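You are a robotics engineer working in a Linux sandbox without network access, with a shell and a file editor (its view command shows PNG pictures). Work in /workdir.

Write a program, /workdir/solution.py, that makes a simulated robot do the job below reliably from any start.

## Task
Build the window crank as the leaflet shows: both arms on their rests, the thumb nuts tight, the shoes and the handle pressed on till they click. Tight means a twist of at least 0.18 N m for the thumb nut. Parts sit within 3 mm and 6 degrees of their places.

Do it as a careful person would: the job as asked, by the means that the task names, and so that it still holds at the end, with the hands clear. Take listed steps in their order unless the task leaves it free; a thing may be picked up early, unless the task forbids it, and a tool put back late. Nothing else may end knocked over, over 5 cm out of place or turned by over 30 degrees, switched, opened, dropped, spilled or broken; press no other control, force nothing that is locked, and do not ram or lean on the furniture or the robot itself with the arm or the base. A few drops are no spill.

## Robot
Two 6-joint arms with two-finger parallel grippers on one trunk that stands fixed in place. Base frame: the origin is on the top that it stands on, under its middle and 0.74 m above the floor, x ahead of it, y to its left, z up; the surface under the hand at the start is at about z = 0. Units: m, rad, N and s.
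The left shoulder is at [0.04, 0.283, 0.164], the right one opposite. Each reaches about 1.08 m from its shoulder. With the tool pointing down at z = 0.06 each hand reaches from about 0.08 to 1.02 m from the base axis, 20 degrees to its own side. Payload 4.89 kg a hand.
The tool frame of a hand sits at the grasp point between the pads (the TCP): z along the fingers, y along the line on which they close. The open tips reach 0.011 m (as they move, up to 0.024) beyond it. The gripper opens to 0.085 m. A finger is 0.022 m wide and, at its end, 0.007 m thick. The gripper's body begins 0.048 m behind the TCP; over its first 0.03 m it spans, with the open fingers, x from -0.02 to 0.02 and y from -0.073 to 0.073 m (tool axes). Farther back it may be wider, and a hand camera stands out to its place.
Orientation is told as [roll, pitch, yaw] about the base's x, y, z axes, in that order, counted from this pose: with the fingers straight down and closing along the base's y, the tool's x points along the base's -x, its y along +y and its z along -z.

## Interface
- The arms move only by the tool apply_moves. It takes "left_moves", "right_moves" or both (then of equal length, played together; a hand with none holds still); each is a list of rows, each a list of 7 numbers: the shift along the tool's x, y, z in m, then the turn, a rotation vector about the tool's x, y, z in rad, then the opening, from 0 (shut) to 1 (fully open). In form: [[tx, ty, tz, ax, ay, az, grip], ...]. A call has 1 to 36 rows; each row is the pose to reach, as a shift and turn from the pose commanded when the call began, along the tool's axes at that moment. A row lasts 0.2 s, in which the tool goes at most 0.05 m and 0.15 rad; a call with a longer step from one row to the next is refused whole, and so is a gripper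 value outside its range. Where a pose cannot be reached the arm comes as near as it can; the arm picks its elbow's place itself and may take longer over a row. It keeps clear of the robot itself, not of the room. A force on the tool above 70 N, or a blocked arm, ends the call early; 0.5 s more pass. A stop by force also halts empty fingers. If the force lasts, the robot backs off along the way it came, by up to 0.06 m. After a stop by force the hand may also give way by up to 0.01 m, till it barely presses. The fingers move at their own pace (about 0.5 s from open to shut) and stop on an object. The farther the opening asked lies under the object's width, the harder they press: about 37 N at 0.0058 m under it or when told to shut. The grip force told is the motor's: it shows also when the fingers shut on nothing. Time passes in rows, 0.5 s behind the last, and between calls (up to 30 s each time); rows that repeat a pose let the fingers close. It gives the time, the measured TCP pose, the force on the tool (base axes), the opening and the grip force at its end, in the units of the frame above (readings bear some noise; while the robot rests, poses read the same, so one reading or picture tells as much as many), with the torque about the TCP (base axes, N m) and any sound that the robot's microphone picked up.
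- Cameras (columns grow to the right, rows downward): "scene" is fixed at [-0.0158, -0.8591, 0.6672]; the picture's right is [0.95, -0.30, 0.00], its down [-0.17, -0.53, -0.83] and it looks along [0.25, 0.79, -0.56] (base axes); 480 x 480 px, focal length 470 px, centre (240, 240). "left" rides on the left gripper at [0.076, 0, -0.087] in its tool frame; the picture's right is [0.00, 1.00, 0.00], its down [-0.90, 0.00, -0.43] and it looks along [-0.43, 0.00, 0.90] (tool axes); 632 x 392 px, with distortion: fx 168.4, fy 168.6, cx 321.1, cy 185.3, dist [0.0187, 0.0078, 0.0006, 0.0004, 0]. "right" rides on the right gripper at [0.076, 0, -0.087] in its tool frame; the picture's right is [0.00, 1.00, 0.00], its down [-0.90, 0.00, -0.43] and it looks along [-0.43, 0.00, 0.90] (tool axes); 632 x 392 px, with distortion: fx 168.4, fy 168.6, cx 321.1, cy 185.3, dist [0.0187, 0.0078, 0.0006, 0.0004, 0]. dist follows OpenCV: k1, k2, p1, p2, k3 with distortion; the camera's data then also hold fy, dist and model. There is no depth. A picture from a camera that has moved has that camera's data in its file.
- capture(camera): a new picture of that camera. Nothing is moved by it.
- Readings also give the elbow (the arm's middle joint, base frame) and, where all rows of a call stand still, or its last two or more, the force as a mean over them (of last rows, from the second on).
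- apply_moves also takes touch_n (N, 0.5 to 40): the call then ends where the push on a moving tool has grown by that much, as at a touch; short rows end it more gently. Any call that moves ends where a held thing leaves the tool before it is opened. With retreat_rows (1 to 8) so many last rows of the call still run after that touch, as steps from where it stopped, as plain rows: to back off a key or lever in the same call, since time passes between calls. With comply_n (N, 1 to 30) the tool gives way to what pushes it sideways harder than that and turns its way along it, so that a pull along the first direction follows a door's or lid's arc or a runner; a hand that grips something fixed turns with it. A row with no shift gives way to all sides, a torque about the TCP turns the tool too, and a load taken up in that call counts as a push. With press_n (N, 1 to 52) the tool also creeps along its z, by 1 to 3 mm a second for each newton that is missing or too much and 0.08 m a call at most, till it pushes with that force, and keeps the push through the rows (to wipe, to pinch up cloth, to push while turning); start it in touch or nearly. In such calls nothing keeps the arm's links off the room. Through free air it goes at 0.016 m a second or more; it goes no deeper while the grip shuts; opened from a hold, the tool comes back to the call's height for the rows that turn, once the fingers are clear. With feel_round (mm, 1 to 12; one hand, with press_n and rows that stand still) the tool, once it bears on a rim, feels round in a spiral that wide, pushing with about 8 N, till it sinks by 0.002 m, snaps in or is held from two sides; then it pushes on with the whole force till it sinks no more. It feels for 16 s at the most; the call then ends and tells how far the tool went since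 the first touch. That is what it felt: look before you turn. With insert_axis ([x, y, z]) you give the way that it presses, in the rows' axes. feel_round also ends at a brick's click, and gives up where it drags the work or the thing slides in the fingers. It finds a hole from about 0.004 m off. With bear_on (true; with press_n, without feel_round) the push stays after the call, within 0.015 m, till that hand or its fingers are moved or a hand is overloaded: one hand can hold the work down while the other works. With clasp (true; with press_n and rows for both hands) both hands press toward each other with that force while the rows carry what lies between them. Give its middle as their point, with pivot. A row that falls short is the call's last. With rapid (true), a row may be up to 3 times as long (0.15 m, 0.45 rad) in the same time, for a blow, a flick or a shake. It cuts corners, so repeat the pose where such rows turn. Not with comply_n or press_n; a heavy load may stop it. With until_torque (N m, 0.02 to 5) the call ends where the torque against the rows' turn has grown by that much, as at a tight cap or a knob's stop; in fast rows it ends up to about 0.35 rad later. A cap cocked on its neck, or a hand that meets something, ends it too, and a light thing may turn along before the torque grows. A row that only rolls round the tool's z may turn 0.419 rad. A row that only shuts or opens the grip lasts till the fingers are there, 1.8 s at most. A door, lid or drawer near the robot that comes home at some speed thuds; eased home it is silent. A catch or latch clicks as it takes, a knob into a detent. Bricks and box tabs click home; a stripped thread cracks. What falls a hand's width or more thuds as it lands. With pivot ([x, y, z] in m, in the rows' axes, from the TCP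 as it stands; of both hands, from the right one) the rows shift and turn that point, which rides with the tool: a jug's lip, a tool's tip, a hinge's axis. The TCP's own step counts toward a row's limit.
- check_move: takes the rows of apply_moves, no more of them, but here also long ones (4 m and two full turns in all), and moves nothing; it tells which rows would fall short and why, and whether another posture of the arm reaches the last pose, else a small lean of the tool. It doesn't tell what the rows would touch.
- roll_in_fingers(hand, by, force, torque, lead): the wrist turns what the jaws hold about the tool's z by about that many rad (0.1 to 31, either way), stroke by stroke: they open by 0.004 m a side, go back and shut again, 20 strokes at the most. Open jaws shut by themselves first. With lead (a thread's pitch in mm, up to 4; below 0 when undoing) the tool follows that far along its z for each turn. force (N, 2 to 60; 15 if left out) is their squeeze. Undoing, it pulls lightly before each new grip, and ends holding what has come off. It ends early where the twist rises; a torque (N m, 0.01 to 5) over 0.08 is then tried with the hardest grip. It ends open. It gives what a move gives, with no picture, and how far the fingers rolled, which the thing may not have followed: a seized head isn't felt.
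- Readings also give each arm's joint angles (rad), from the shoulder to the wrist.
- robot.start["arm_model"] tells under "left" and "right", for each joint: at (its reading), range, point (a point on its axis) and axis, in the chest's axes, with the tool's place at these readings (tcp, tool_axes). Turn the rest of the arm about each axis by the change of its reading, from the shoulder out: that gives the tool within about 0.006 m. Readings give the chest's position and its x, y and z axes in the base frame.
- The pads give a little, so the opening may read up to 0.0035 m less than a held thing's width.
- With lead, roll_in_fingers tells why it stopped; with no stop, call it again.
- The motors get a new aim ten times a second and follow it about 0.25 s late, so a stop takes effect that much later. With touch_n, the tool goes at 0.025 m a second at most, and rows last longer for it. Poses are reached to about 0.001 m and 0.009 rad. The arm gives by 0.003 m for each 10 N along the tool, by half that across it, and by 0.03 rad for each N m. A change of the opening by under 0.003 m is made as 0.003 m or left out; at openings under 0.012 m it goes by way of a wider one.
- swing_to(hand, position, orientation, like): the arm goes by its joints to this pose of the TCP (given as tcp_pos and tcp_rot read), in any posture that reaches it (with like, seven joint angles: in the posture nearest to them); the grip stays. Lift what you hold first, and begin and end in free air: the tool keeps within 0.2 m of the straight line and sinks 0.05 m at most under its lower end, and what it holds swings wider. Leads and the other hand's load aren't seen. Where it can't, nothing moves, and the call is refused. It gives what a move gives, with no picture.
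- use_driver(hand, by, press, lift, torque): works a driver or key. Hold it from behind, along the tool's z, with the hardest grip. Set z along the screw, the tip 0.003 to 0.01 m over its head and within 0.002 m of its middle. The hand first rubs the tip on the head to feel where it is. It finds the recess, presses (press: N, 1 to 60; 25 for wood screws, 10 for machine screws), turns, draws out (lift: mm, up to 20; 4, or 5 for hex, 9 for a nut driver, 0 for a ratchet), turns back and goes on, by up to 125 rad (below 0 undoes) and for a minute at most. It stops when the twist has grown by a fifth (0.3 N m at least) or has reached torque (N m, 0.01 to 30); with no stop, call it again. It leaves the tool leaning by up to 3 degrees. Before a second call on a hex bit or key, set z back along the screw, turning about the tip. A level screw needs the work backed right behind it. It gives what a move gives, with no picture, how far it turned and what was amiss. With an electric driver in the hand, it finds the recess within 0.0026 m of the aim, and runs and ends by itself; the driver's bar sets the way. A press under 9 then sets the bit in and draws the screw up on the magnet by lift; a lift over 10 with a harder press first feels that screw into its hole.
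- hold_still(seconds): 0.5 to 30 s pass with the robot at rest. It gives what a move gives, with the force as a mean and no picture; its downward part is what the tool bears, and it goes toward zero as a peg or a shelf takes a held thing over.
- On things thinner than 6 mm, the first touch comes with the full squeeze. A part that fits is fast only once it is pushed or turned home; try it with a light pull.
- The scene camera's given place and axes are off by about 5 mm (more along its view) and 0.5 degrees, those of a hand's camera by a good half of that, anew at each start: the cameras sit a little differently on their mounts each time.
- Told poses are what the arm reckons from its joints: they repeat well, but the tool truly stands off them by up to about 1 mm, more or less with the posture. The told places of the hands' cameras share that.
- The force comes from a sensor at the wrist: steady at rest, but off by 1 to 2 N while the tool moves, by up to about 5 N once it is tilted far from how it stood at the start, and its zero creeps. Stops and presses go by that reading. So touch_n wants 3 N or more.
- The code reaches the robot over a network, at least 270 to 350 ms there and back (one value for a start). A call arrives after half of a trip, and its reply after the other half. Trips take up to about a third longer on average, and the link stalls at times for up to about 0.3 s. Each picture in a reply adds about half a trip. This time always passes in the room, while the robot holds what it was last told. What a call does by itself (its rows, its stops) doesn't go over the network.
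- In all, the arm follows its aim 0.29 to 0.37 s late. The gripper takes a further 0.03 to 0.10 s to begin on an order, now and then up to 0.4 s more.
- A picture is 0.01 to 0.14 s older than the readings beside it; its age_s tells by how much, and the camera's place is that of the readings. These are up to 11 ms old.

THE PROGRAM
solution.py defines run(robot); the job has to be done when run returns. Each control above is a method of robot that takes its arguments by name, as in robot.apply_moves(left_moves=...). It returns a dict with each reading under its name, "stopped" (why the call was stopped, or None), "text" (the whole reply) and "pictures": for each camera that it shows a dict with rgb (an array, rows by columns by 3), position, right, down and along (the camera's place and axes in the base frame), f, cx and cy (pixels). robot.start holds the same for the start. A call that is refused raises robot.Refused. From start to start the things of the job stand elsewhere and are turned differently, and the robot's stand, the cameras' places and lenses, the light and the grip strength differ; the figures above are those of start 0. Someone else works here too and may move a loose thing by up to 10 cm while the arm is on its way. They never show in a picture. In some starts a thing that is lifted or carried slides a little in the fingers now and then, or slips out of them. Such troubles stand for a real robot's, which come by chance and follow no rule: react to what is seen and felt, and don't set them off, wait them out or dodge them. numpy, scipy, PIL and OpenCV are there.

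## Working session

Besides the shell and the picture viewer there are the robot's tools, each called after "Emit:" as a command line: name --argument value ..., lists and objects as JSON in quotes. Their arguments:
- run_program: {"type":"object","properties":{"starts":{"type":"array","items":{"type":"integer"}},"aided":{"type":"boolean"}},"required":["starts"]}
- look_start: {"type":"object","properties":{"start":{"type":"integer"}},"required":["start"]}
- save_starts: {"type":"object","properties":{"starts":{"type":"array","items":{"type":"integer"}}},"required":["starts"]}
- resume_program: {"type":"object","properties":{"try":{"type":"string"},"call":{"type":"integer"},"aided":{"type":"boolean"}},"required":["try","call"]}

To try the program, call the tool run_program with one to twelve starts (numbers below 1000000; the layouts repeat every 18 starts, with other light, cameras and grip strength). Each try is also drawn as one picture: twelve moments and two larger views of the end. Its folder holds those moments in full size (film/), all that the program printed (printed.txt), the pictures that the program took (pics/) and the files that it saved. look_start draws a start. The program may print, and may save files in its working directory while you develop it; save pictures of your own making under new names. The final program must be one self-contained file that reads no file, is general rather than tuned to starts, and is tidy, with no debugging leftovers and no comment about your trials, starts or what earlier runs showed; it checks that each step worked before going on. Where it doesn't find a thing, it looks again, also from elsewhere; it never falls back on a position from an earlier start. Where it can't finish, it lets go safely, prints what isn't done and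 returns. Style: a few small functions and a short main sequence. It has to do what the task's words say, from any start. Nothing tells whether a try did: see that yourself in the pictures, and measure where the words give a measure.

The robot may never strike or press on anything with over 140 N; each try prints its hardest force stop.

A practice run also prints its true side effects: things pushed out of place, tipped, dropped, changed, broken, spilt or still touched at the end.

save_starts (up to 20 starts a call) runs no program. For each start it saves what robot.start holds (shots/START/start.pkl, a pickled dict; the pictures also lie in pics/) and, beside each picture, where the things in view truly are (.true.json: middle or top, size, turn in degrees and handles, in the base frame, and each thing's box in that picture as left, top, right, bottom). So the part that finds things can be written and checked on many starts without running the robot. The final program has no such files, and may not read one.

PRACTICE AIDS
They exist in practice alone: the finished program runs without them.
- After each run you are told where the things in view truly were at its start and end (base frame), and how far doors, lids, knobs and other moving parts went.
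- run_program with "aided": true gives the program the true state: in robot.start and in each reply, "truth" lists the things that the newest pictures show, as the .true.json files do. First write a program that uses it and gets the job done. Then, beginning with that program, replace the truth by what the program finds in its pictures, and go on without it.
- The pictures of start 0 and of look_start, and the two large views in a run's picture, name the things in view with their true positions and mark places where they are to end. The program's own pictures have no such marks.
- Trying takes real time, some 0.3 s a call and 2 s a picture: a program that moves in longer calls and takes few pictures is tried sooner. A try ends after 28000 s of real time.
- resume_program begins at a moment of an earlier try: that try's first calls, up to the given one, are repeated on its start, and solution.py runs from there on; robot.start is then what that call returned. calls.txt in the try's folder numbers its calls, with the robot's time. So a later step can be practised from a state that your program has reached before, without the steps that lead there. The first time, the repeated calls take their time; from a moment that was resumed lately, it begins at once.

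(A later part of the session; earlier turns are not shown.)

```bash
cd /workdir; cat src/80_handling.py
```

```text
# ---------------------------------------------------------------- taking and putting down

Grip = collections.namedtuple("Grip", "cost tool width lie")  # tool: in the part's frame; lie: the part in its goal's
Plan = collections.namedtuple("Plan", "hand grip goal")
PLAY = 9 * MM  # how much wider than a part the fingers open
SPINS = range(0, 360, 15)
# For each kind, in mm: its width between the pads, the ends of the line along which they touch it, and the turns
# about its z axis at which they can.
HOLDS = {"worm": (9.4, (0, -38, 0), (0, -64, 0), (90, 270)),
         "arm": (16.2, (36, 0, 3.6), (66, 0, 3.6), (0, 180)),
         "cover": (58.3, (-54, 0, 14), (54, 0, 14), (0, 180)),
         "handle": (6.1, (13, -18.25, 0), (35, -18.25, 0), (0, 180)),
         "bushing": (21.5, (0, 0, -6), (0, 0, 6), SPINS),
         "shoe": (17.8, (0, 0, -7), (0, 0, 6.5), SPINS),
         "nut": (25.6, (0, 0, -5), (0, 0, 5), SPINS)}
# What it costs to let a part go at a tilt: it falls upright from a small one, and a round one also rests on its side.
TILT_COSTS = collections.defaultdict(lambda: ((0, 15, 30, 45, 180), (0, 0.5, 1.5, 11, 11)), {
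    "bushing": ((0, 35, 55, 90, 125, 145, 180), (0, 1.2, 11, 8, 11, 1.2, 0)),
    "handle": ((0, 15, 30, 150, 165, 180), (0, 0.5, 9, 9, 0.5, 0)),
    "shoe": ((0, 30, 50, 90, 105, 180), (0, 1.2, 11, 8, 16, 16)),
    "nut": ((0, 15, 35, 90, 105, 180), (0, 1.2, 11, 8, 16, 16))})


@functools.cache
def grips(kind, leans, slides=(0,)):
    """Ways to grip the kind from above, leaning and off its middle by so much (degrees, mm), at several depths.
    Those cost less that have more of the line of touch well on the pads, and the part's origin on the camera's side."""
    width, a, b, spins = HOLDS[kind]
    line, found = np.linspace(a, b, 41) * MM, []
    for lean, slide, depth in itertools.product(leans, slides, (7, 5, 3.5, 2, 0, -2)):
        place = turn(lean * DEG * Y) @ DOWN @ shift(slide * MM, 0, depth * MM - tip_reach(width * MM))
        for spin in spins:
            tool = shift(line[20]) @ turn(spin * DEG * Z) @ place
            if kind not in ROUND or spin == 0:
                x, _, z = carry(inv(tool), line).T
                inside = np.minimum(0.011 - np.abs(x), tip_reach(width * MM) - z) / MM
                touch = np.clip(inside / 3, 0, 1).mean() * np.linalg.norm(line[-1] - line[0]) / MM
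                room = SHAPES[kind].clearance(inv(tool), finger_points(width * MM + PLAY)).min() / MM
            if inside.max() > 1.8 and touch > 1.8 and room > 3:
                cost = 6 / touch - depth / 20 + abs(slide) / (10 if kind in ROUND else 25) + abs(lean) / 150
                found.append(Grip(cost + 1.5 * (kind not in ROUND and inv(tool)[0, 3] < -0.01), tool, width * MM, np.eye(4)))
    return found


def building_grips(kind):
    leans = {"nut": (0,), "shoe": (0, -15, 15), "handle": (0, 180, -15, 15, -165, 165)}.get(kind, (0, -15, 15, -30, 30))
    slides = {"nut": (0,), "cover": (0, -12, 12, -24, 24), "arm": (0, -3, 3), "handle": (0,)}.get(kind, (0, -4, 4))
    return grips(kind, leans, slides)


@functools.cache
def turning_grips(kind):
    """The grips with which a part may be moved to a free place, each with the best way to lay it down there."""
    leans = tuple(range(-180, 180, 15) if kind in (*ROUND, "handle") else range(-60, 61, 15))
    slides = (0, -4, 4, -7, 7, -9, 9) if kind in (*ROUND, "handle") else tuple(range(-48, 49, 8))
    puts = [turn(lean * DEG * Y) @ DOWN for lean in range(-60, 61, 15)]
    found = []
    for grip in grips(kind, leans, slides):
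        tilts = np.arccos(np.clip([put[2, :3] @ grip.tool[2, :3] for put in puts], -1, 1)) / DEG
        costs = np.interp(tilts, *TILT_COSTS[kind]) + (np.arange(-60, 61, 15) / 35) ** 2
        lie = puts[costs.argmin()] @ inv(grip.tool)
        low = lowest(SHAPES[kind], lie)
        drop = max(0.5 * MM, 2 * MM + low - carry(lie @ grip.tool, finger_points(grip.width))[:, 2].min())
        lie = shift(-carry(lie, middle_of(kind)) * [1, 1, 0] + (drop - low) * Z) @ lie
        found.append(grip._replace(cost=grip.cost + costs.min() + drop / (10 * MM), lie=lie))
    return found


def fits(cell, hand, part, T, width, back):
    """Whether the hand can come to T along its fingers from this far back, close them there and rise."""
    gaps = (width, min(width + PLAY, FULL))
    return cell.reaches(hand, [T, T @ shift(0, 0, -back), T], 1.2 * MM, gaps=gaps, but=[part])


def plan(cell, part, grips, goals):
    """The best hand and grip with which the part can be taken where it lies and brought to one of the goals, each of
    which is a cost and a pose."""
    options, misses = [], 0
    for grip in grips:
        T = part.pose @ grip.tool
        if abs(T[2, 1]) < 0.42 and T[2, 2] < -0.45 and carry(T, finger_points(grip.width))[:, 2].min() > MM:
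            cost = grip.cost + 3 * abs(T[2, 1]) + 0.3 * cell.dice.random()
            options += [(cost + hand.strain(T), hand, grip) for hand in cell.hands]
    for cost, hand, grip in sorted(options, key=lambda option: option[0]):
        if cost < np.inf and misses < 40 and fits(cell, hand, part, part.pose @ grip.tool, grip.width, 0.035):
            put = grip.lie @ grip.tool
            costs = [extra + hand.strain(goal @ put) for extra, goal in goals]
            for k in np.argsort(costs)[:min(150, np.isfinite(costs).sum())]:
                if fits(cell, hand, part, goals[k][1] @ put, grip.width, 0.025):
                    return Plan(hand, grip, goals[k][1] @ grip.lie)
            misses += 1
    return None


def refit(cell, thing, view, leeway, start=None, axes=np.eye(3), reaches=(4, 2.5, 1.5, 1.5)):
    """The thing's pose as the view shows it, and how well the view bears that out."""
    views = [view.among(cell.besides(thing))]
    T = fit(thing.shape, thing.pose if start is None else start, views, leeway, reaches, axes)
    found = support(thing.shape, T, views)
    return T, found.sum() / max(len(found), 10)


def check_hold(cell, hand, view):
    """Notes how the load lies in the fingers now: it may have slid along the pads, and tipped between them."""
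    part, views, tip = hand.load, [view.among(cell.besides(hand.load))], hand.pose @ shift(0, 0, 0.02)
    small = part.kind in ROUND
    slides = [(0.8 * a, 0.6 * a) for a in range(-6, 7, 2)] if small else itertools.product((0, -3, 3, -6, 6), (0, -3, 3))
    starts = [tip @ shift(x * MM, 0, z * MM) @ turn(pitch * DEG * Y) @ inv(tip) @ part.pose
              for (x, z), pitch in itertools.product(slides, [0] if small else (0, -4, 4, -8, 8, -13, 13))]

    def merit(T):
        moved = difference(inv(tip) @ T @ inv(part.pose) @ tip, np.eye(4))
        return evidence(part.shape, T, views) - np.linalg.norm(moved[:3]) / MM - 0.3 * np.linalg.norm(moved[3:]) / DEG

    leeway = (0.25, 0.3, 0.25, 0.2, 1, 0.2) if small else (1, 0.5, 1, 0.5, 1.5, 0.5)
    for reaches, kept in (((3,), 8), ((2.5, 1.5, 1.5), 1)):
        starts = sorted((fit(part.shape, T, views, leeway, reaches, tip[:3, :3]) for T in starts), key=merit)[-kept:]
    hand.carry_as(starts[0])


def back_out(hand, way=0.03):
    hand.glide(hand.aim @ shift(0, 0, -way), 0.015)


def pick(cell, part, hand, grip):
    hand.set_gap(grip.width + PLAY)
    cell.travel(hand, part.pose @ grip.tool @ shift(0, 0, -0.035), [part.pose @ grip.tool])
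    part.pose, sureness = refit(cell, part, cell.look(hand), (2.5, 2.5, 0.4, 0.1, 0.1, 2))
    if sureness < 0.15:
        raise Trouble(f"the {part.kind} is no longer where it was")
    T = part.pose @ grip.tool
    hand.glide(T @ shift(0, 0, -0.02))
    hand.glide(T, 3 * MM, touch_n=5)
    if distance(hand.pose, T) < 2.5 * MM:
        hand.set_gap(0)
    if hand.gap or not -4.5 * MM < hand.opening - grip.width < 2 * MM:
        hand.set_gap(max(hand.opening, grip.width) + PLAY)
        back_out(hand)
        raise Trouble(f"the fingers did not close on the {part.kind}")
    hand.load, hand.source, part.width = part, part.pose, grip.width
    hand.carry_as(refit(cell, part, cell.look(hand), (2, 1.5, 0.1, 0.4, 0.4, 1.5), axes=hand.pose[:3, :3])[0])
    cell.drive(hand, straight(hand.aim, shift(0.03 * Z) @ hand.aim, 0.01))


def free_spots(cell, part):
    """Places of bare table that both arms reach with ease, as goals for a plan: the nearer and roomier the better."""
    goals, radius = [], np.linalg.norm(part.shape.skin - middle_of(part.kind), axis=1).max()
    for x, y in itertools.product(np.arange(0.16, 0.5, 0.03), np.arange(-0.57, 0.58, 0.03) + cell.base.pose[1, 3]):
        things = [thing for thing in cell.besides(part) if thing.kind != "foot"]
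        room = min(cell.clutter_gaps[ground_index(np.array([x, y]))],
                   *(thing.shape.clearance(thing.pose, np.array([[x, y, 0.008]]))[0] for thing in things)) - radius
        if room > 0.015 and all(np.linalg.norm([x, y, 0] - foot.pose[:3, 3]) > 0.29 for foot in cell.all("foot")):
            goals.append((3 * np.linalg.norm([x, y, 0] - part.middle) + 40 * max(0, 0.05 - room) + 12 * max(0, 0.22 - x), x, y))
    return [(cost, shift(x, y, 0) @ turn(yaw * DEG * Z)) for cost, x, y in sorted(goals)[:40] for yaw in range(0, 360, 30)]


def put_down(cell, hand, goal):
    T = goal @ inv(hand.hold)
    cell.travel(hand, shift(0.025 * Z) @ T, [T])
    hand.glide(T, 2.5 * MM, touch_n=5)
    hand.let_go()
    back_out(hand)


def put_back(cell, hand):
    """Takes the load off the work, and lays it down where it came from or else on a free place."""
    part = hand.load
    if distance(part.pose, hand.source) > 0.01:
        way = -cell.base.pose[:3, 1] if part.kind == "handle" else Z
        cell.drive(hand, straight(hand.aim, shift(0.045 * way) @ hand.aim, 0.01))
        check_hold(cell, hand, cell.look(hand))
    lie = shift(*-carry(hand.source, middle_of(part.kind))[:2], 2 * MM - lowest(part.shape, hand.source)) @ hand.source
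    for goal in [shift(MM * Z) @ hand.source, *(spot @ lie for _, spot in free_spots(cell, part))]:
        if fits(cell, hand, part, goal @ inv(hand.hold), part.width, 0.025):
            return put_down(cell, hand, goal)
    raise NoWay(f"there is no place to lay the {part.kind} down")


def stands_ready(cell, part):
    """Whether a part lies flat and right side up, so that it can be built in as it is gripped."""
    skin = carry(shift(MM * Z) @ part.pose, part.shape.skin)
    leans_on_board = any(board.shape.clearance(board.pose, skin).min() < 0.6 * MM for board in cell.all("board"))
    up = abs(part.pose[2, 2]) if part.kind == "handle" else part.pose[2, 2]
    return up > np.cos(1 * DEG) and not (leans_on_board and part.kind in ROUND)


def fetch(cell, kind, goals):
    """Picks up a part of the kind so that it can go to one of the goals, after standing it up or moving it to a free
    place if need be."""
    near = goals[0][1][:3, 3]
    for _ in range(4):
        part = locate(cell, kind, near)
        if kind == "bushing" and part.pose[2, 2] < 0:
            part.pose = part.pose @ turn(np.pi * X)
        way = stands_ready(cell, part) and plan(cell, part, building_grips(kind), goals)
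        if way:
            pick(cell, part, way.hand, way.grip)
            return way
        way = plan(cell, part, turning_grips(kind), free_spots(cell, part))
        if not way:
            raise Trouble(f"the {kind} lies where no hand can take it")
        pick(cell, part, way.hand, way.grip)
        put_down(cell, way.hand, way.goal)
        near = part.middle
    raise Trouble(f"the {kind} could not be stood up")
```

```bash
cd /workdir; cat src/90_job.py dev/trace.py; cat dev/show.py dev/ed.py
```

```text
# ---------------------------------------------------------------- building

STUDS = (-31.5 * MM, 31.5 * MM)
PIN = shift(0.1265, 0, 0.0113)  # a shoe's seat on its arm


def check_base(cell, view):
    skew = view.hand.skew
    T, sureness = refit(cell, cell.base, view, (1.5, 1.5, 0.3, 0.03, 0.03, 0.3), cell.base.pose @ skew)
    if sureness < 0.2:
        raise Trouble("the base is no longer where it was")
    cell.move_base(T @ inv(skew))


def check_seat(cell, part, view, leeway):
    """Notes how a built-in part really sits. Returns how well the view bears that out."""
    base = cell.base.pose @ view.hand.skew
    T, sureness = refit(cell, part, view, leeway, base @ part.seat, axes=base[:3, :3])
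    part.seat = inv(base) @ T
    cell.move_base(cell.base.pose)
    return sureness


def way_in(cell, kind):
    """The direction in which a part goes on."""
    return cell.base.pose[:3, 1] if kind == "handle" else -Z


def tool_for(cell, hand, seat, back=0.0):
    """The tool pose that holds the load so far short of its seat."""
    return shift(-back * way_in(cell, hand.load.kind)) @ cell.base.pose @ hand.skew @ seat @ inv(hand.hold)


def short_of(cell, hand, seat):
    """How far the load still is from its seat."""
    return (tool_for(cell, hand, seat) - hand.pose)[:3, 3] @ way_in(cell, hand.load.kind)


def bring(cell, kind, seats, hover, drop=0.0):
    """Fetches a part, holds it so far short of one of its seats, and looks at it and the base from there."""
    hand, _, goal = fetch(cell, kind, [(0, cell.base.pose @ shift(drop * Z) @ seat) for seat in seats])
    seat = shift(-drop * Z) @ inv(cell.base.pose) @ goal
    cell.travel(hand, tool_for(cell, hand, seat, hover), [tool_for(cell, hand, seat, drop)])
    view = cell.look(hand)
    check_base(cell, view)
    check_hold(cell, hand, view)
    hand.heard = ""
    return hand, seat, view


def enter(cell, hand, seat, entry, depth=0.008):
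    """Starts the load on its stud, pin or shaft, and feels for the hole if it meets something early."""
    hand.settle(tool_for(cell, hand, seat, entry + 0.005))
    touched = hand.glide(tool_for(cell, hand, seat, entry - depth), 1 * MM, touch_n=5)
    if touched and short_of(cell, hand, seat) > entry - 0.006:
        hand.press(8, way_in(cell, hand.load.kind), feel_round=4)


def leave(cell, hand, seat):
    part = hand.load
    hand.let_go()
    part.seat = seat
    cell.move_base(cell.base.pose)
    back_out(hand, 0.045)
    return part


def sits(cell, part, views, lift=0.0):
    """How far the views show a built-in part above its seat, if they show it there at all."""
    base, views = cell.base.pose @ views[0].hand.skew, [view.among(cell.besides(part)) for view in views]
    seat = base @ shift(lift * Z) @ part.seat
    T = fit(part.shape, seat, views, (1.5, 1.5, 2, 1, 8 if part.kind == "handle" else 1, 1.5), axes=base[:3, :3])
    off, found = difference(T, seat), support(part.shape, T, views)
    print(f"   sits {part.kind} {off[:3] @ base[:3, :3] / MM} {off[3:] @ base[:3, :3] / DEG} {found.sum() / max(len(found), 10):.2f}")
    upright = part.kind == "handle" or np.linalg.norm(off[3:]) < 4 * DEG
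    return upright and found.sum() > 0.35 * max(len(found), 10) and np.linalg.norm(off[:3] / [3, 3, 4]) < MM


def confirm(cell, hand, part):
    """Raises Trouble unless the part is seen on its seat, from where the hand is or else from other sides."""
    views = []
    for _ in range(3):
        views.append(cell.look_at(part.middle, 0.15, [hand], views) if views else cell.look(hand))
        check_base(cell, views[-1])
        if sits(cell, part, views[-2:]):
            return
    part.seat = None
    raise Trouble(f"the {part.kind} is not on its seat")


def hand_over(cell, point, gap):
    """Brings the nearest hand, with its fingers down and this far apart, above the point. Returns it and its pose there."""
    poses = [(hand, upright(point, yaw * DEG)) for hand in cell.hands for yaw in SPINS]
    for hand, T in sorted(poses, key=lambda pair: np.linalg.norm(difference(pair[1], pair[0].pose) * [9, 9, 9, 1, 1, 1])):
        if cell.reaches(hand, [T], MM, gaps=[gap]):
            hand.set_gap(gap)
            cell.travel(hand, shift(0.02 * Z) @ T, [T])
            return hand, shift((cell.base.pose @ hand.skew - cell.base.pose)[:3, 3]) @ T
    raise NoWay(f"no hand can reach {np.round(point, 3)}")


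def spun(seat):
    return [seat @ turn(spin * DEG * Z) for spin in SPINS]


def set_in(cell, kind, seats, entry, drop=0.0):
    hand, seat, _ = bring(cell, kind, seats, max(entry + 0.012, 0.05), drop)
    enter(cell, hand, seat, entry)
    hand.glide(shift((drop - 0.003 - short_of(cell, hand, seat)) * Z) @ hand.aim, 2 * MM, touch_n=8)
    print(f"   short {short_of(cell, hand, seat) / MM:.1f}")
    if short_of(cell, hand, seat) > drop + 0.0035:
        raise Trouble(f"the {kind} does not go down to its seat")
    confirm(cell, hand, leave(cell, hand, seat))


def screw_nut(cell, x):
    hand, seat, _ = bring(cell, "nut", spun(shift(x, 0, 0.1115)), 0.021)
    enter(cell, hand, seat, 0.0126)
    if not 0.006 < short_of(cell, hand, seat) < 0.016:
        raise Trouble("the nut does not sit on its stud's end")
    hand.screw()
    confirm(cell, hand, leave(cell, hand, seat))


def tighten(cell, x):
    """Takes the nut anew and makes sure that it is tight now that both are on."""
    hand, T = hand_over(cell, built(cell, "nut", x).middle + (tip_reach(0.0256) - 0.005) * Z, 0.038)
    hand.settle(shift(0.012 * Z) @ T)
    tight = not hand.glide(T, 3 * MM, touch_n=5) and hand.screw()
    hand.set_gap(0.038)
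    back_out(hand)
    if not tight:
        raise Trouble("the nut does not come tight")


def push_home(hand, way, what):
    """Pushes harder and harder until there is a click."""
    start = hand.aim
    for depth in np.arange(1, 15, 1.5):
        if "snap" in hand.heard or -hand.force @ way > 35:
            break
        hand.follow([shift(depth * MM * way) @ start] * 3)
        print(f"   {(hand.pose - start)[:3, 3] @ way / MM:.1f}:{-hand.force @ way:.0f}:{hand.opening / MM:.1f}", end="")
    print()
    hand.glide(hand.pose)
    if "snap" not in hand.heard:
        raise Trouble(f"the {what} did not click")


def slide_on(cell, hand, seat, entry):
    enter(cell, hand, seat, entry, entry - 0.002)
    print(f"   short {short_of(cell, hand, seat) / MM:.1f}")
    if short_of(cell, hand, seat) > entry / 2:
        raise Trouble(f"the {hand.load.kind} does not go on")


def built(cell, kind, x):
    """The part of the kind that is built in on this side of the base."""
    return next(part for part in cell.all(kind) if part.seat is not None and part.seat[0, 3] * x > 0)


def set_shoe(cell, x):
    arm = built(cell, "arm", x)
    hand, seat, view = bring(cell, "shoe", spun(arm.seat @ PIN), 0.025)
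    check_seat(cell, arm, view, (0.4, 0.4, 0.3, 0.05, 0.05, 1.5))
    seat[:3, 3] = (arm.seat @ PIN)[:3, 3]
    slide_on(cell, hand, seat, 0.011)
    confirm(cell, hand, leave(cell, hand, shift(2 * MM * Z) @ seat))


def press_shoe(cell, x):
    """Presses the shoe down with the shut fingers' tips."""
    hand, T = hand_over(cell, built(cell, "shoe", x).middle + (0.008 + tip_reach(0)) * Z, 0.0)
    hand.heard = ""
    hand.glide(shift(0.003 * Z) @ T)
    hand.glide(shift(-0.006 * Z) @ T, 2 * MM, touch_n=5)
    push_home(hand, -Z, "shoe")
    back_out(hand)


def fit_handle(cell):
    worm, hanging = cell.all("worm")[0], frame([0, -0.052, 0.08], X, -Z)
    hand, seat, view = bring(cell, "handle", [hanging @ turn(roll * DEG * Y) for roll in (-90, 90, -75, 75, -60, 60)], 0.024)
    check_seat(cell, worm, view, (0.7, 1, 0.3, 0.3, 0.1, 1))
    axis = worm.seat @ shift(0, 0, -0.08)
    slide_on(cell, hand, axis @ seat, 0.014)
    push_home(hand, way_in(cell, "handle"), "handle")
    confirm(cell, hand, leave(cell, hand, axis @ hanging))


def set_worm(cell):
    set_in(cell, "worm", [shift(0, 0, 0.08)], 0.016)


def set_bushing(cell, x):
    set_in(cell, "bushing", spun(shift(x, 0, 0.0715)), 0.0472, drop=0.018)


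def set_arm(cell, x):
    """Its tip goes on the rest with a little more room to the lip."""
    set_in(cell, "arm", [shift(x, 0, 0.0777) @ turn((0.4 if x > 0 else 179.6) * DEG * Z)], 0.035)


def set_cover(cell):
    set_in(cell, "cover", [shift(0, 0, 0.082) @ turn(a * Z) for a in (0, np.pi)], 0.0307)


def at_both_ends(*steps):
    return [(name, functools.partial(step, x=x)) for x in STUDS for name, step in steps]


STEPS = [("looking over the bench", get_to_know),
         ("worm", set_worm),
         *at_both_ends(("bushing", set_bushing)),
         *at_both_ends(("arm", set_arm)),
         ("cover", set_cover),
         *at_both_ends(("thumb nut on", screw_nut)),
         *at_both_ends(("thumb nut tight", tighten)),
         *at_both_ends(("shoe on", set_shoe), ("shoe clicked", press_shoe)),
         ("handle", fit_handle)]


def free_hands(cell):
    """Backs both hands away from the work, and lays down what they still hold."""
    for hand in cell.hands:
        if hand.load:
            put_back(cell, hand)
        elif hand.pose[2, 3] < 0.15:
            hand.let_go()
            back_out(hand, 0.04)


def attempt(cell, step, tries=7):
    for tried in range(tries):
        try:
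            if tried:
                free_hands(cell)
            if tried and step is not get_to_know:
                find_base_again(cell)
            return step(cell)
        except Trouble as trouble:
            print(f"Trouble: {trouble}")
    raise Trouble(f"it failed {tries} times")


def run(robot):
    cell = Cell(robot)
    for done, (_, step) in enumerate(STEPS):
        try:
            attempt(cell, step)
        except Trouble:
            print("Not done:", ", ".join(name for name, _ in STEPS[done:]))
            break
    with contextlib.suppress(Trouble):
        free_hands(cell)
        for hand in cell.hands:
            cell.park(hand)

# ================= dev tracing (not part of the final program)
import pickle,time,traceback,os,glob
np.set_printoptions(suppress=True,linewidth=170,precision=1)
INJECT=None;ARMED=[False,0];RND=np.random.default_rng(int(time.time()));CALLS=[0];TRUTH=[None];LOG=[];VERB=int(os.environ.get('VERB',1))
OUT=open('trace.txt','w');_print=print
def print(*a,**k):
    _print(*a,**k,file=OUT,flush=True)
    if a and str(a[0]).startswith(('Trouble','cpu','Not','Done')): _print(*a,**k)
class Rec:
    def __init__(s,r): s.r=r;s.start=r.start;s.Refused=r.Refused
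    def __getattr__(s,n):
        def f(**k):
            mv=[a for a in k if a.endswith('_moves')]
            if INJECT and n=='apply_moves' and ARMED[0] and len(k)==1 and len(k[mv[0]])>5:
                ARMED[0]=False;rows=k[mv[0]];j=int(RND.integers(0,min(len(rows)-1,INJECT[1])))
                rows=rows[:j]+[r[:6]+[min(1,ARMED[1]/FULL+.15)] for r in rows[j:j+4]]
                s.r.apply_moves(**{mv[0]:rows});d=s.r.apply_moves(**{mv[0]:[[0]*7]*3});CALLS[0]+=2;print(f"  #{CALLS[0]} INJECTED drop at row {j}")
                return dict(d,stopped='the held thing left the tool')
            d=getattr(s.r,n)(**k);CALLS[0]+=1
            if n=='capture': TRUTH[0]=d.get('truth')
            side=k.get('hand') or k.get('camera') or ('left' if 'left_moves' in k else 'right')
            opts={a:b for a,b in k.items() if not a.endswith('_moves') and a not in('insert_axis','hand','by','force','torque','lead')}
            if n!='capture' and (d['stopped'] or n[:4]=='roll' or (opts and list(opts)!=['touch_n']) or d.get('heard') or 'short' in d['text'] or 'near as' in d['text'] or n=='check_move'):
                extra=[l.split('; the commanded')[0].replace('the force on the tool changed by as much as was asked','touch') for l in d['text'].split('\n') if not l.startswith(('left_','right_','clock','chest','truth','stops so far')) and 'joints allow' not in l]
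                print(f"  #{CALLS[0]} check",d['text'][:400]) if n=='check_move' else print(f"  #{CALLS[0]} {n[:5]} {side[0]} {opts} p{np.array(d[side+'_tcp_pos'])*1e3} f{np.array(d[side+'_force'])} o{d[side+'_opening']*1e3:.1f}",' | '.join(extra)[:420])
            return d
        return f
def pose_text(T): return f"{T[:3,3]*1e3} tilt{angle_between(T[:3,2],Z)/DEG:.0f}"
def wrap(name,after):
    f=globals()[name]
    def g(*a,**k):
        t=time.process_time();r=f(*a,**k);after(r,time.process_time()-t,*a,**k);return r
    globals()[name]=g
def off(kind,T,R=np.eye(3)):
    tr=TRUTH[0]
    if not tr: return ''
    while isinstance(tr,dict): tr=tr.get('things') or list(tr.values())[0]
    sk=SHAPES[kind].skin;m=carry(T,(sk.min(0)+sk.max(0))/2);c=[t for t in tr if kind in t['name'] and 'board' not in t['name']]
    if not c: return ''
    t=min(c,key=lambda t:np.linalg.norm(t['centre']-m));return f" ERR{(m-t['centre'])@R*1e3} t{t.get('tilt')}/{angle_between(T[:3,2],Z)/DEG:.0f}"
_ch=check_hold
def check_hold(cell,hand,view):
    tip=hand.pose@shift(0,0,.02);T0=hand.load.pose;t=time.process_time();_ch(cell,hand,view);T=hand.load.pose;d=difference(inv(tip)@T@inv(T0)@tip,np.eye(4));sh=hand.load.shape
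    print(f"  #{CALLS[0]} HOLD {hand.load.kind} x{hand.hold[0,3]*1e3:.0f} d{d[:3]*1e3} r{d[3:]/DEG} ev{evidence(sh,T0,[view]):.0f}>{evidence(sh,T,[view]):.0f}{off(hand.load.kind,T,tip[:3,:3])} {time.process_time()-t:.0f}s");LOG[-1]['fits'].append((hand.load.kind,T));LOG[-1]['still']=T0
def _refit(r,t,cell,thing,view,leeway,start=None,**k):
    d=difference(r[0],thing.pose if start is None else start)
    if 'axes' in k: d=np.r_[d[:3]@k['axes'],d[3:]@k['axes']]
    print(f"  #{CALLS[0]} refit {thing.kind}{' held' if 'axes' in k else ''} d{d[:3]*1e3} r{d[3:]/DEG} s{r[1]:.2f}{off(thing.kind,r[0],k.get('axes',np.eye(3)))}");LOG[-1]['fits'].append((thing.kind,r[0]))
wrap('refit',_refit)
def _inspect(r,t,cell,part):
    print(f" #{CALLS[0]} inspect {part.kind} {r} {pose_text(part.pose)} {t:.0f}s{off(part.kind,part.pose)}")
    for e in LOG[-2:]: e['fits'].append((part.kind,part.pose))
wrap('inspect',_inspect)
wrap('plan',lambda r,t,cell,part,g,goals:print(f"  plan {part.kind} {t:.0f}s",r and f"{r.hand.side} cost{r.grip.cost:.1f} lean{angle_between((part.pose@r.grip.tool)[:3,2],-Z)/DEG:.0f}/{angle_between((r.goal@r.grip.tool)[:3,2],-Z)/DEG:.0f} goal{pose_text(r.goal)}"))
wrap('pick',lambda r,t,cell,part,hand,grip:print(f"  #{CALLS[0]} picked o{hand.opening*1e3:.1f}"))
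def _arm(r,t,cell,part,hand,grip):
    ARMED[:]=bool(INJECT) and RND.random()<INJECT[0]*.4**DROPS.get(STEP[0],0),hand.opening
    if ARMED[0]: DROPS[STEP[0]]=DROPS.get(STEP[0],0)+1
DROPS={};STEP=[0];wrap('pick',_arm)
wrap('calibrate',lambda r,t,cell,hand:print(f" cal {hand.side} skew{difference(hand.skew,np.eye(4))[:3]*1e3} base{cell.base.pose[:3,3]*1e3} yaw{rotvec(cell.base.pose)[2]/DEG:.1f}"))
wrap('notice',lambda r,t,cell,*a,**k:print(f" #{CALLS[0]} notice {t:.0f}s",*[f"{p.kind[:3]}{(p.middle[:2]*1e3).round().astype(int)}" for p in cell.things if p.kind in STOCK and p.seat is None]))
_look=Cell.look
def look(self,hand):
    v=_look(self,hand);pic=dict(v.picture);pic['rgb']=None
    LOG.append(dict(call=CALLS[0],pic=pic,side=hand.side,opening=hand.opening,mount=hand.mount,hue=hand.table_hue,balls=v.balls.astype(np.float32),pose=hand.pose,things=[(t.kind,t.pose) for t in self.things],fits=[],truth=TRUTH[0]))
    return v
Cell.look=look
def checkpoint(cell,k):
    pickle.dump(dict(k=k,calls=CALLS[0],things=[(t.kind,[n for n,s in SHAPES.items() if s is t.shape][0],t.pose,t.seat) for t in cell.things],gaps=cell.clutter_gaps.astype(np.float16),
        hands=[dict(mount=h.mount,table_hue=h.table_hue,skew=h.skew,gap=h.gap,aim=h.aim,arm=vars(h.arm)) for h in cell.hands]),open(f'ck{k}.pkl','wb'))
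    print(f"== step {k} at call {CALLS[0]}")
def restore(robot,path):
    c=pickle.load(open(path,'rb'));CALLS[0]=c['calls']
    if 'arm_model' not in robot.start:
        s=pickle.load(open('/workdir/shots/0/start.pkl','rb'));robot.start=dict(robot.start,arm_model=s['arm_model'])
    cell=Cell(robot);cell.things=[]
    for kind,sh,pose,seat in c['things']:
        t=Thing(kind,pose);t.shape=SHAPES[sh];t.seat=seat;cell.things.append(t)
    cell.base=cell.all('base')[0];cell.wall=cell.all('leaflet')[0].pose[0,3]+.16;cell.clutter_top,cell.clutter_gaps=.145,c['gaps'].astype(float)
    for h,d in zip(cell.hands,c['hands']): vars(h.arm).update(d.pop('arm'));vars(h).update(d)
    return cell,c['k']
def judge(cell):
    tr=[]
    for h in cell.hands: cell.park(h)
    for f in (-Z+.6*cell.base.pose[:3,1],):
        cell.look_at(cell.base.middle+.04*Z,.24,facing=f);t=TRUTH[0]
        while isinstance(t,dict): t=t.get('things') or list(t.values())[0]
        tr+=t or []
    b=[t for t in tr if 'base' in t['name']]
    if not b: return
    B=shift(*b[0]['centre'][:2],0)@turn(b[0]['yaw']*DEG*Z);want=dict(worm=(0,-15,80),arm=(88.5,0,85),cover=(0,0,92),nut=(31.5,0,109),shoe=(158,0,89),handle=(0,-75,53));out=[]
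    for t in tr:
        for k,w in want.items():
            if k in t['name'] and 'board' not in t['name']:
                p=carry(inv(B),t['centre'])*1e3;p[0]=abs(p[0]);e=np.linalg.norm(p-w);out.append(f"{k[:3]}{e:.0f}"+(f"/t{t['tilt']}" if k not in('worm','handle') and t['tilt']>2 else ''))
    _print('judge',*out)
def run(robot):
    robot=Rec(robot)
    try:
        if RESUME: cell,k0=restore(robot,RESUME)
        else: cell=Cell(robot);k0=0
        for k,(name,step) in enumerate(STEPS):
            STEP[0]=k
            if k>=k0 and k<STOP:
                if k: checkpoint(cell,k)
                print(name);attempt(cell,step)
        checkpoint(cell,min(STOP,len(STEPS)))
        if 'experiment' in globals(): experiment(cell)
        elif TRUTH[0]: judge(cell)
    except Exception as e: print(traceback.format_exc()[-1500:]);_print('FAILED',STEP[0],repr(e),traceback.format_exc()[-500:]*(not isinstance(e,Trouble)))
    finally: pickle.dump(LOG,open('log.pkl','wb'));print('cpu',round(time.process_time()),'calls',CALLS[0]);OUT.close()
# show.py RUN call[:zoomwidth] ... ; draws the fits of these pictures
exec(open('/workdir/dev/core.py').read())
np.set_printoptions(suppress=True,linewidth=170,precision=1)
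def load(run):
    run=glob.glob(f'/workdir/runs/{run}*' if '_' not in run else '/workdir/runs/'+run.replace('_','_start'))[0];L={}
    fs=sorted([f for f in glob.glob(run+'/pics/*.png') if '/000_' not in f],key=lambda f:int(f.split('/')[-1].split('_')[0]))
    E=pickle.load(open(run+'/log.pkl','rb'))
    if len(fs)!=len(E): print('pictures',len(fs),'entries',len(E))
    for e,f in zip(E[::-1],fs[::-1]):
        e['file']=f;L[e['call']]=e
    return L
def view_of(e):
    f=e['file']
    pic=dict(e['pic'],rgb=cv2.imread(f)[...,::-1].copy())
    return View(pic,types.SimpleNamespace(mount=e['mount'],opening=e['opening'],table_hue=e['hue'],side=e['side']),e['balls'].astype(float))
def things_of(e): return [Thing(k,T) for k,T in e['things']]
if __name__=='__main__':
    L=load(sys.argv[1]);ims=[]
    for a in sys.argv[2:]:
        c,*o=a.split(':');e=L[int(c)];v=view_of(e);items=[(SHAPES[k],T) for k,T in e['fits']]
        if 'n' in o: items=[]
        if 'all' in o: items=[(SHAPES[k],T) for k,T in e['things'] if k!='foot']
        w=[int(x) for x in o if x.isdigit()]
        if w:
            P=carry(e['fits'][-1][1],middle_of(e['fits'][-1][0])) if e['fits'] and 't' not in o else carry(v.tool,[0,0,.04])
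            im=draw(v,items,P,w[0],w[0]*392/632,632/w[0]);im=cv2.resize(im,(632,392))
        else:
            P=carry(v.camera,[-.03,.06,1]);im=draw(v,items,P,632,392,1)
        cv2.putText(im,a,(4,14),0,.5,(255,255,0));ims.append(im)
    save('/tmp/a.png',grid(ims,2 if len(ims)<5 else 3))
def sub(f,a,b,n=None):
    f='/workdir/'+f if '/' in f else __import__('glob').glob(f'/workdir/src/{f}*')[0]
    s=open(f).read();assert a in s,(f,a);assert n or s.count(a)==1,('many',f,a);open(f,'w').write(s.replace(a,b))
def cut(f,a,b,new):
    f='/workdir/'+f if '/' in f else __import__('glob').glob(f'/workdir/src/{f}*')[0]
    s=open(f).read();i=s.index(a);j=s.index(b,i+1) if b else len(s);open(f,'w').write(s[:i]+new+s[j:])
```

```bash
cd /workdir; ls runs | tail -30; cat dev/core.py; for s in 62 66; do echo "=========== $s"; cut -c1-330 runs/025_start$s/trace.txt | tail -n 45; done
```

```text
019_start2
020_start2
021_start36
021_start43
022_start36
022_start39
022_start41
022_start43
023_start54
023_start55
023_start56
023_start57
023_start58
023_start59
024_start58
025_start60
025_start61
025_start62
025_start63
025_start64
025_start65
025_start66
025_start67
025_start68
025_start69
025_start70
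025_start71
026_start70
027_start70
028_start70
import os,gc,glob,pickle,sys,time,types
for f in sorted(glob.glob('/workdir/src/*.py')): exec(compile(open(f).read(),f,'exec'))
NAMES={'crank operator base':'base','gear parts board':'gear board','worm parts board':'worm board','worm shaft':'worm','gear arm':'arm','gear cover':'cover','crank handle':'handle','slide shoe':'shoe','thumb nut':'nut','bushing':'bushing','leaflet':'leaflet'}
def data(s,cal=True):
    gc.collect()
    d=pickle.load(open(glob.glob(f'/workdir/runs/00[78]_start{s}/data.pkl')[0],'rb'))
    H={k:types.SimpleNamespace(side=k,mount=MOUNT.copy(),arm=Arm(d['start'],k),table_hue=None) for k in('left','right')}
    for e in d['log']:
        h=H[e['side']];h.opening=e['opening']
        if h.table_hue is None: h.table_hue=table_hue(e['pic']['rgb'])
        B=[]
        for g,q in zip(H.values(),e['angles']): B+=g.arm.chain(q)[1:3 if g is h else 4]
        e['v']=View(e['pic'],h,np.concatenate(B)+[0,0,0,.012])
    d['H']=H;d['get']=lambda k:[t for t in d['truth'] if NAMES.get(t['name'])==k]
    d['views']=lambda tag,side=None:[e['v'] for e in d['log'] if e['tag']==tag and side in(None,e['side'])]
    b=d['get']('base')[0];d['B']=shift(*b['centre'][:2],0)@turn(b['yaw']*DEG*Z)
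    if cal:
        for k,h in H.items(): h.base=fit(SHAPES['base'],d['B'],d['views']('cal',k),(5,5,.5,.1,.1,2),(6,4,3,2,1.5,1.5),calibrate=True)
    return d
def draw(v,items,P,w,h,z,gain=None):
    rgb=v.picture['rgb'];gain=gain or min(2,110/np.median(rgb[:200]))
    u0=np.round(v.project(np.array(P,float))-[w/2,h/2]);M=np.array([[1/z,0,u0[0]],[0,1/z,u0[1]]])
    im=np.clip(cv2.warpAffine(rgb,M,(int(w*z),int(h*z)),flags=cv2.INTER_CUBIC|cv2.WARP_INVERSE_MAP)*float(gain),0,255).astype(np.uint8)
    for sh,T in items:
        Q=v.edges(sh,T,1.5)[0]
        for q in (v.project(Q)-u0)*z:
            if abs(q).max()<5000: cv2.circle(im,(int(q[0]*8),int(q[1]*8)),6,(255,0,255),-1,16,3)
    return im[::-1,::-1].copy()
def grid(ims,n):
    ims=list(ims)
    while len(ims)%n: ims.append(ims[0]*0)
    return np.vstack([np.hstack(ims[i:i+n]) for i in range(0,len(ims),n)])
def save(n,im): cv2.imwrite(n,np.ascontiguousarray(im[...,::-1]) if im.ndim==3 else im)
np.set_printoptions(suppress=True,linewidth=170,precision=2)
=========== 62
  #58 HOLD worm x50 d[-0.4  0.7  0.5] r[ 0.  -1.2 -0.5] ev5>24 ERR[-0.6  0.2  2.2] t90/1 1s
  #65 apply r {'touch_n': 8} p[278.6  24.2  96.5] f[ 0.5 -0.2  0. ] o9.7 stopped in row 6 (right hand): touch
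   short -2.0
  #68 refit base d[-0.  -0.3  0. ] r[0. 0. 0.] s0.66 ERR[-0.1  0.  -0.3] t0/0
   sits worm [-0.4  1.  -1.2] [0.6 0.  0.6] 0.55
== step 2 at call 68
bushing
 #74 inspect bushing True [186.2 326.8  14.5] tilt180 2s ERR[-0.8 -0.2 -0.5] t0/180
  plan bushing 0s right cost0.6 lean0/0 goal[330.6  54.2  89.7] tilt0
  #78 refit bushing d[ 0.3 -0.1  0.2] r[-0.  0.  0.] s0.77 ERR[-0.5 -0.3 -0.3] t0/0
  #82 refit bushing held d[-0.4 -0.5  0. ] r[ 0.  0. -0.] s0.34 ERR[-0.5  0.1  0.3] t1/0
  #83 picked o21.3
  #85 refit base d[ 0.2 -0.5  0.3] r[-0. -0.  0.] s0.53 ERR[ 0.2 -0.5 -0. ] t0/0
  #85 HOLD bushing x-1 d[-0.5  0.1 -0.1] r[ 0.   2.4 -0. ] ev4>15 ERR[ 0.2 -0.1  0.2] t1/2 0s
   short 15.0
  #95 refit base d[-0.3  0.1  0. ] r[-0. -0.  0.] s0.53 ERR[-0.1 -0.4 -0. ] t0/0
   sits bushing [-0.9  1.1 -2.7] [-0.  -0.3  0. ] 0.51
== step 3 at call 95
bushing
Trouble: the right hand was stopped on its way: None
  #102 apply r {} p[ 382.7 -416.6  746.6] f[ 1.8 -0.2  0.1] o37.3 the right wrist leant on something, up to 103 N | hardest press of base, trunk or arm so far: 96 N | stopped in row 4 (right hand): the arm was blocked (hand on something outside)
Trouble: the right hand was stopped on its way: stopped in row 4 (right hand): the arm was blocked (hand on something outside); the commanded pose is now the measured one
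Trouble: the right hand was stopped on its way: None
 #123 inspect bushing True [168.2 406.    9.7] tilt91 4s ERR[-0.8 -0.  -1.3] t90/91
  plan bushing 0s right cost3.4 lean31/30 goal[220.  172.8  11.1] tilt150
  #126 refit bushing d[-0.9 -0.4 -0.1] r[-0.   0.  -0.7] s0.62 ERR[-1.7 -0.5 -1.4] t90/89
  #130 refit bushing held d[-0.8 -1.  -0. ] r[-0.   0.  -0.5] s0.45 ERR[-1.6 -0.6  2.1] t90/89
Trouble: the right hand was stopped on its way: None
 #150 inspect bushing True [170.4 405.3  10.3] tilt90 5s ERR[-0.6  0.3 -0.7] t90/90
  plan bushing 0s right cost2.6 lean30/30 goal[220.  172.9  11.1] tilt30
  #154 refit bushing d[-0.3  0.1 -0.2] r[-0.   0.  -1.2] s0.58 ERR[-0.9  0.4 -0.9] t90/90
  #158 refit bushing held d[-0.3 -0.2  0. ] r[-0.  -0.1 -0.8] s0.50 ERR[-0.6 -0.7  1.2] t90/90
  #159 picked o21.3
Trouble: the right hand was stopped on its way: None
Trouble: the right hand was stopped on its way: None
Trouble: the right hand was stopped on its way: None
Traceback (most recent call last):
  File "solution.py", line 1769, in run
    print(name);attempt(cell,step)
                ~~~~~~~^^^^^^^^^^^
  File "solution.py", line 1648, in attempt
    raise Trouble(f"it failed {tries} times")
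<run_path>.Trouble: it failed 7 times

cpu 47 calls 162
=========== 66
 #75 inspect bushing False [ 515.9 -181.6   15.7] tilt98 2s ERR[ 345.9 -481.6    9.7] t0/98
 #81 inspect bushing True [291.1 390.2  14.5] tilt180 2s ERR[ 0.1  0.2 -0.5] t0/180
  plan bushing 0s right cost0.6 lean0/0 goal[416.7  62.3  89. ] tilt0
  #84 refit bushing d[-0.2  0.2  0.1] r[0. 0. 0.] s0.72 ERR[-0.1  0.4 -0.4] t0/0
  #88 refit bushing held d[-0.  -0.3  0. ] r[-0.1 -0.2  0. ] s0.52 ERR[-0.4 -0.2  0.4] t0/0
  #89 picked o22.0
  #91 refit base d[-0.1 -1.1  0.3] r[-0.  -0.   0.1] s0.44 ERR[-0.  -1.1 -0.5] t0/0
  #91 HOLD bushing x-1 d[-0.4  0.2 -0. ] r[-0.   1.3 -0. ] ev1>16 ERR[-0.5  0.4  0.9] t0/1 0s
   short 15.9
  #101 refit base d[0.2 0.5 0.3] r[-0. -0. -0.] s0.45 ERR[ 0.2 -0.6 -0.1] t0/0
   sits bushing [-0.5 -0.8  0.4] [-0.2  0.7  0. ] 0.44
== step 3 at call 101
bushing
 #104 notice 0s arm[422 422] arm[438 334] sho[304 224] sho[262 342] cov[ 312 -322] han[ 218 -286] nut[ 484 -390] nut[ 440 -172] bus[ 496 -172]
  #105 apply r {} p[ 497.2 -196.3   61.4] f[-2.5  1.9  2.1] o85.1 stopped in row 19 (right hand): the force on the tool passed its limit at 70 N (the readings are from after the stop)
Trouble: the right hand was stopped on its way: stopped in row 19 (right hand): the force on the tool passed its limit at 70 N (the readings are from after the stop); the commanded pose is now the measured one
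 #115 inspect bushing True [ 517.5 -161.5    8. ] tilt98 4s ERR[ 101.5 -222.5  -64. ] t0/98
  plan bushing 0s right cost4.1 lean23/45 goal[ 250.  -118.1   11.2] tilt150
  #118 refit bushing d[ 2.  -1.6 -0. ] r[-0.   0.  -2.2] s0.17 ERR[ 103.6 -224.1  -64. ] t0/82
Trouble: the fingers did not close on the bushing
 #131 inspect bushing False [ 519.6 -163.1    8. ] tilt82 0s ERR[ 103.6 -224.1  -64. ] t0/82
 #133 notice 0s arm[422 422] arm[438 334] sho[304 224] sho[262 342] cov[ 312 -322] han[ 218 -286] nut[ 484 -390] nut[ 440 -172] bus[ 648 -182]
 #135 inspect bushing False [ 648. -182.   12.] tilt0 1s ERR[ 232. -243.  -60.] t0/0
 #137 notice 0s arm[422 422] arm[438 334] sho[304 224] sho[262 342] cov[ 312 -322] han[ 218 -286] nut[ 484 -390] nut[ 440 -172]
 #139 notice 0s arm[422 422] arm[438 334] sho[304 224] sho[262 342] cov[ 312 -322] han[ 218 -286] nut[ 484 -390] nut[ 440 -172]
 #141 notice 0s arm[422 422] arm[438 334] sho[304 224] sho[262 342] cov[ 312 -322] han[ 218 -286] nut[ 484 -390] nut[ 440 -172]
 #144 notice 0s arm[422 422] arm[438 334] sho[304 224] sho[262 342] cov[ 312 -322] han[ 218 -286] nut[ 484 -390] nut[ 440 -172]
 #146 notice 0s arm[422 422] arm[438 334] sho[304 224] sho[262 342] cov[ 312 -322] han[ 218 -286] nut[ 484 -390] nut[ 440 -172]
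 #148 notice 0s arm[422 422] arm[438 334] sho[304 224] sho[262 342] cov[ 312 -322] han[ 218 -286] nut[ 484 -390] nut[ 440 -172]
 #150 notice 0s arm[422 422] arm[438 334] sho[304 224] sho[262 342] cov[ 312 -322] han[ 218 -286] nut[ 484 -390] nut[ 440 -172]
 #152 notice 0s arm[422 422] arm[438 334] sho[304 224] sho[262 342] cov[ 312 -322] han[ 218 -286] nut[ 484 -390] nut[ 440 -172] bus[170 300]
Trouble: the right hand was stopped on its way: None
Trouble: the right hand was stopped on its way: None
Trouble: the right hand was stopped on its way: None
Trouble: the right hand was stopped on its way: None
Trouble: the right hand was stopped on its way: None
Traceback (most recent call last):
  File "solution.py", line 1769, in run
    print(name);attempt(cell,step)
                ~~~~~~~^^^^^^^^^^^
  File "solution.py", line 1648, in attempt
    raise Trouble(f"it failed {tries} times")
<run_path>.Trouble: it failed 7 times

cpu 55 calls 174
```

```bash
cd /workdir; grep -n "" runs/025_start62/calls.txt | sed -n 95,104p | cut -c1-260; head -12 runs/025_start66/trace.txt | cut -c1-250; ls runs/025_start66; ./py dev/show.py 025_66 104:all 109:all 115:200 118:200
```

```text
95:95 251.2 s capture
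96:96 258.3 s apply_moves
97:97 267.0 s apply_moves
98:98 270.7 s apply_moves
99:99 272.3 s apply_moves
100:100 274.0 s apply_moves
101:101 282.6 s apply_moves
102:102 285.0 s apply_moves
103:103 289.3 s apply_moves
104:104 289.6 s capture
looking over the bench
 cal left skew[ 0.  0. -0.] base[417.1  30.6  -0. ] yaw-88.6
 cal right skew[ 0.8 -0.3 -0.1] base[417.1  30.6  -0. ] yaw-88.6
 #39 notice 7s arm[422 422] arm[438 334] bus[292 392] sho[304 224] sho[262 342]
 #43 notice 5s arm[422 422] arm[438 334] bus[292 392] sho[304 224] sho[262 342] cov[ 312 -322] wor[ 406 -234] han[ 218 -286] nut[ 484 -390] nut[ 440 -172] bus[ 506 -186]
== step 1 at call 43
worm
 #47 inspect worm True [ 420.  -234.6   24.5] tilt0 2s ERR[-0.2  0.4 -0.5] t90/0
  plan worm 0s left cost0.1 lean0/0 goal[417.2  30.6  80. ] tilt0
  #51 refit worm d[ 0.3  0.4 -0.3] r[ 0.  -0.   0.2] s0.52 ERR[ 0.1  0.8 -0.8] t90/0
  #55 refit worm held d[0.4 0.2 0. ] r[-0.   0.2  0.5] s0.40 ERR[ 0.5 -0.8  0.9] t90/0
  #56 picked o9.5
calls.txt
ck1.pkl
ck2.pkl
ck3.pkl
film
film.png
log.pkl
pics
printed.txt
solution.py
trace.txt
```

View /tmp/a.png

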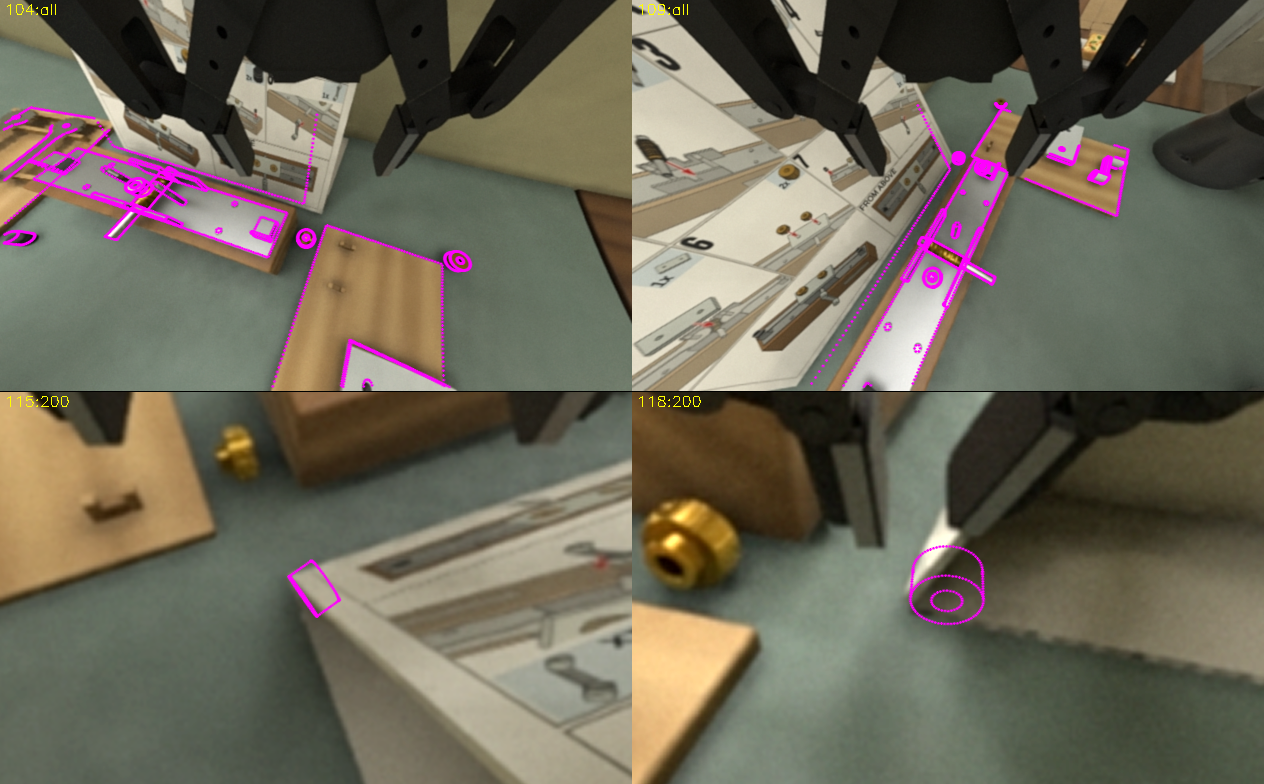

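```bash
cd /workdir; sed -n 1,30p runs/025_start66/trace.txt | cut -c1-250 | tail -n 18; cat runs/025_start66/printed.txt | cut -c1-300 | tail; ls shots | tr '\n' ' '
```

```text
  #58 refit base d[-0.2  0.3 -0.2] r[-0.  0. -0.] s0.70 ERR[ 0.   0.9 -0.4] t0/0
  #58 HOLD worm x51 d[-0.7 -0.2  0.4] r[ 0.  -1.3 -0.4] ev-4>22 ERR[ 0.  -1.   1.9] t90/1 1s
   short -1.6
  #68 refit base d[ 0.4 -0.  -0.2] r[0. 0. 0.] s0.67 ERR[ 0.4  0.9 -0.6] t0/0
   sits worm [-0.2  1.1 -1.4] [0.3 0.  1. ] 0.54
== step 2 at call 68
bushing
 #75 inspect bushing False [ 515.9 -181.6   15.7] tilt98 2s ERR[ 345.9 -481.6    9.7] t0/98
 #81 inspect bushing True [291.1 390.2  14.5] tilt180 2s ERR[ 0.1  0.2 -0.5] t0/180
  plan bushing 0s right cost0.6 lean0/0 goal[416.7  62.3  89. ] tilt0
  #84 refit bushing d[-0.2  0.2  0.1] r[0. 0. 0.] s0.72 ERR[-0.1  0.4 -0.4] t0/0
  #88 refit bushing held d[-0.  -0.3  0. ] r[-0.1 -0.2  0. ] s0.52 ERR[-0.4 -0.2  0.4] t0/0
  #89 picked o22.0
  #91 refit base d[-0.1 -1.1  0.3] r[-0.  -0.   0.1] s0.44 ERR[-0.  -1.1 -0.5] t0/0
  #91 HOLD bushing x-1 d[-0.4  0.2 -0. ] r[-0.   1.3 -0. ] ev1>16 ERR[-0.5  0.4  0.9] t0/1 0s
   short 15.9
  #101 refit base d[0.2 0.5 0.3] r[-0. -0. -0.] s0.45 ERR[ 0.2 -0.6 -0.1] t0/0
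   sits bushing [-0.5 -0.8  0.4] [-0.2  0.7  0. ] 0.44
Trouble: the right hand was stopped on its way: stopped in row 19 (right hand): the force on the tool passed its limit at 70 N (the readings are from after the stop); the commanded pose is now the measured one
Trouble: the fingers did not close on the bushing
Trouble: the right hand was stopped on its way: None
Trouble: the right hand was stopped on its way: None
Trouble: the right hand was stopped on its way: None
Trouble: the right hand was stopped on its way: None
Trouble: the right hand was stopped on its way: None
FAILED 3 Trouble('it failed 7 times') 
cpu 55 calls 174
0 1 10 11 12 13 14 15 16 17 2 3 4 5 6 7 8 9 
```

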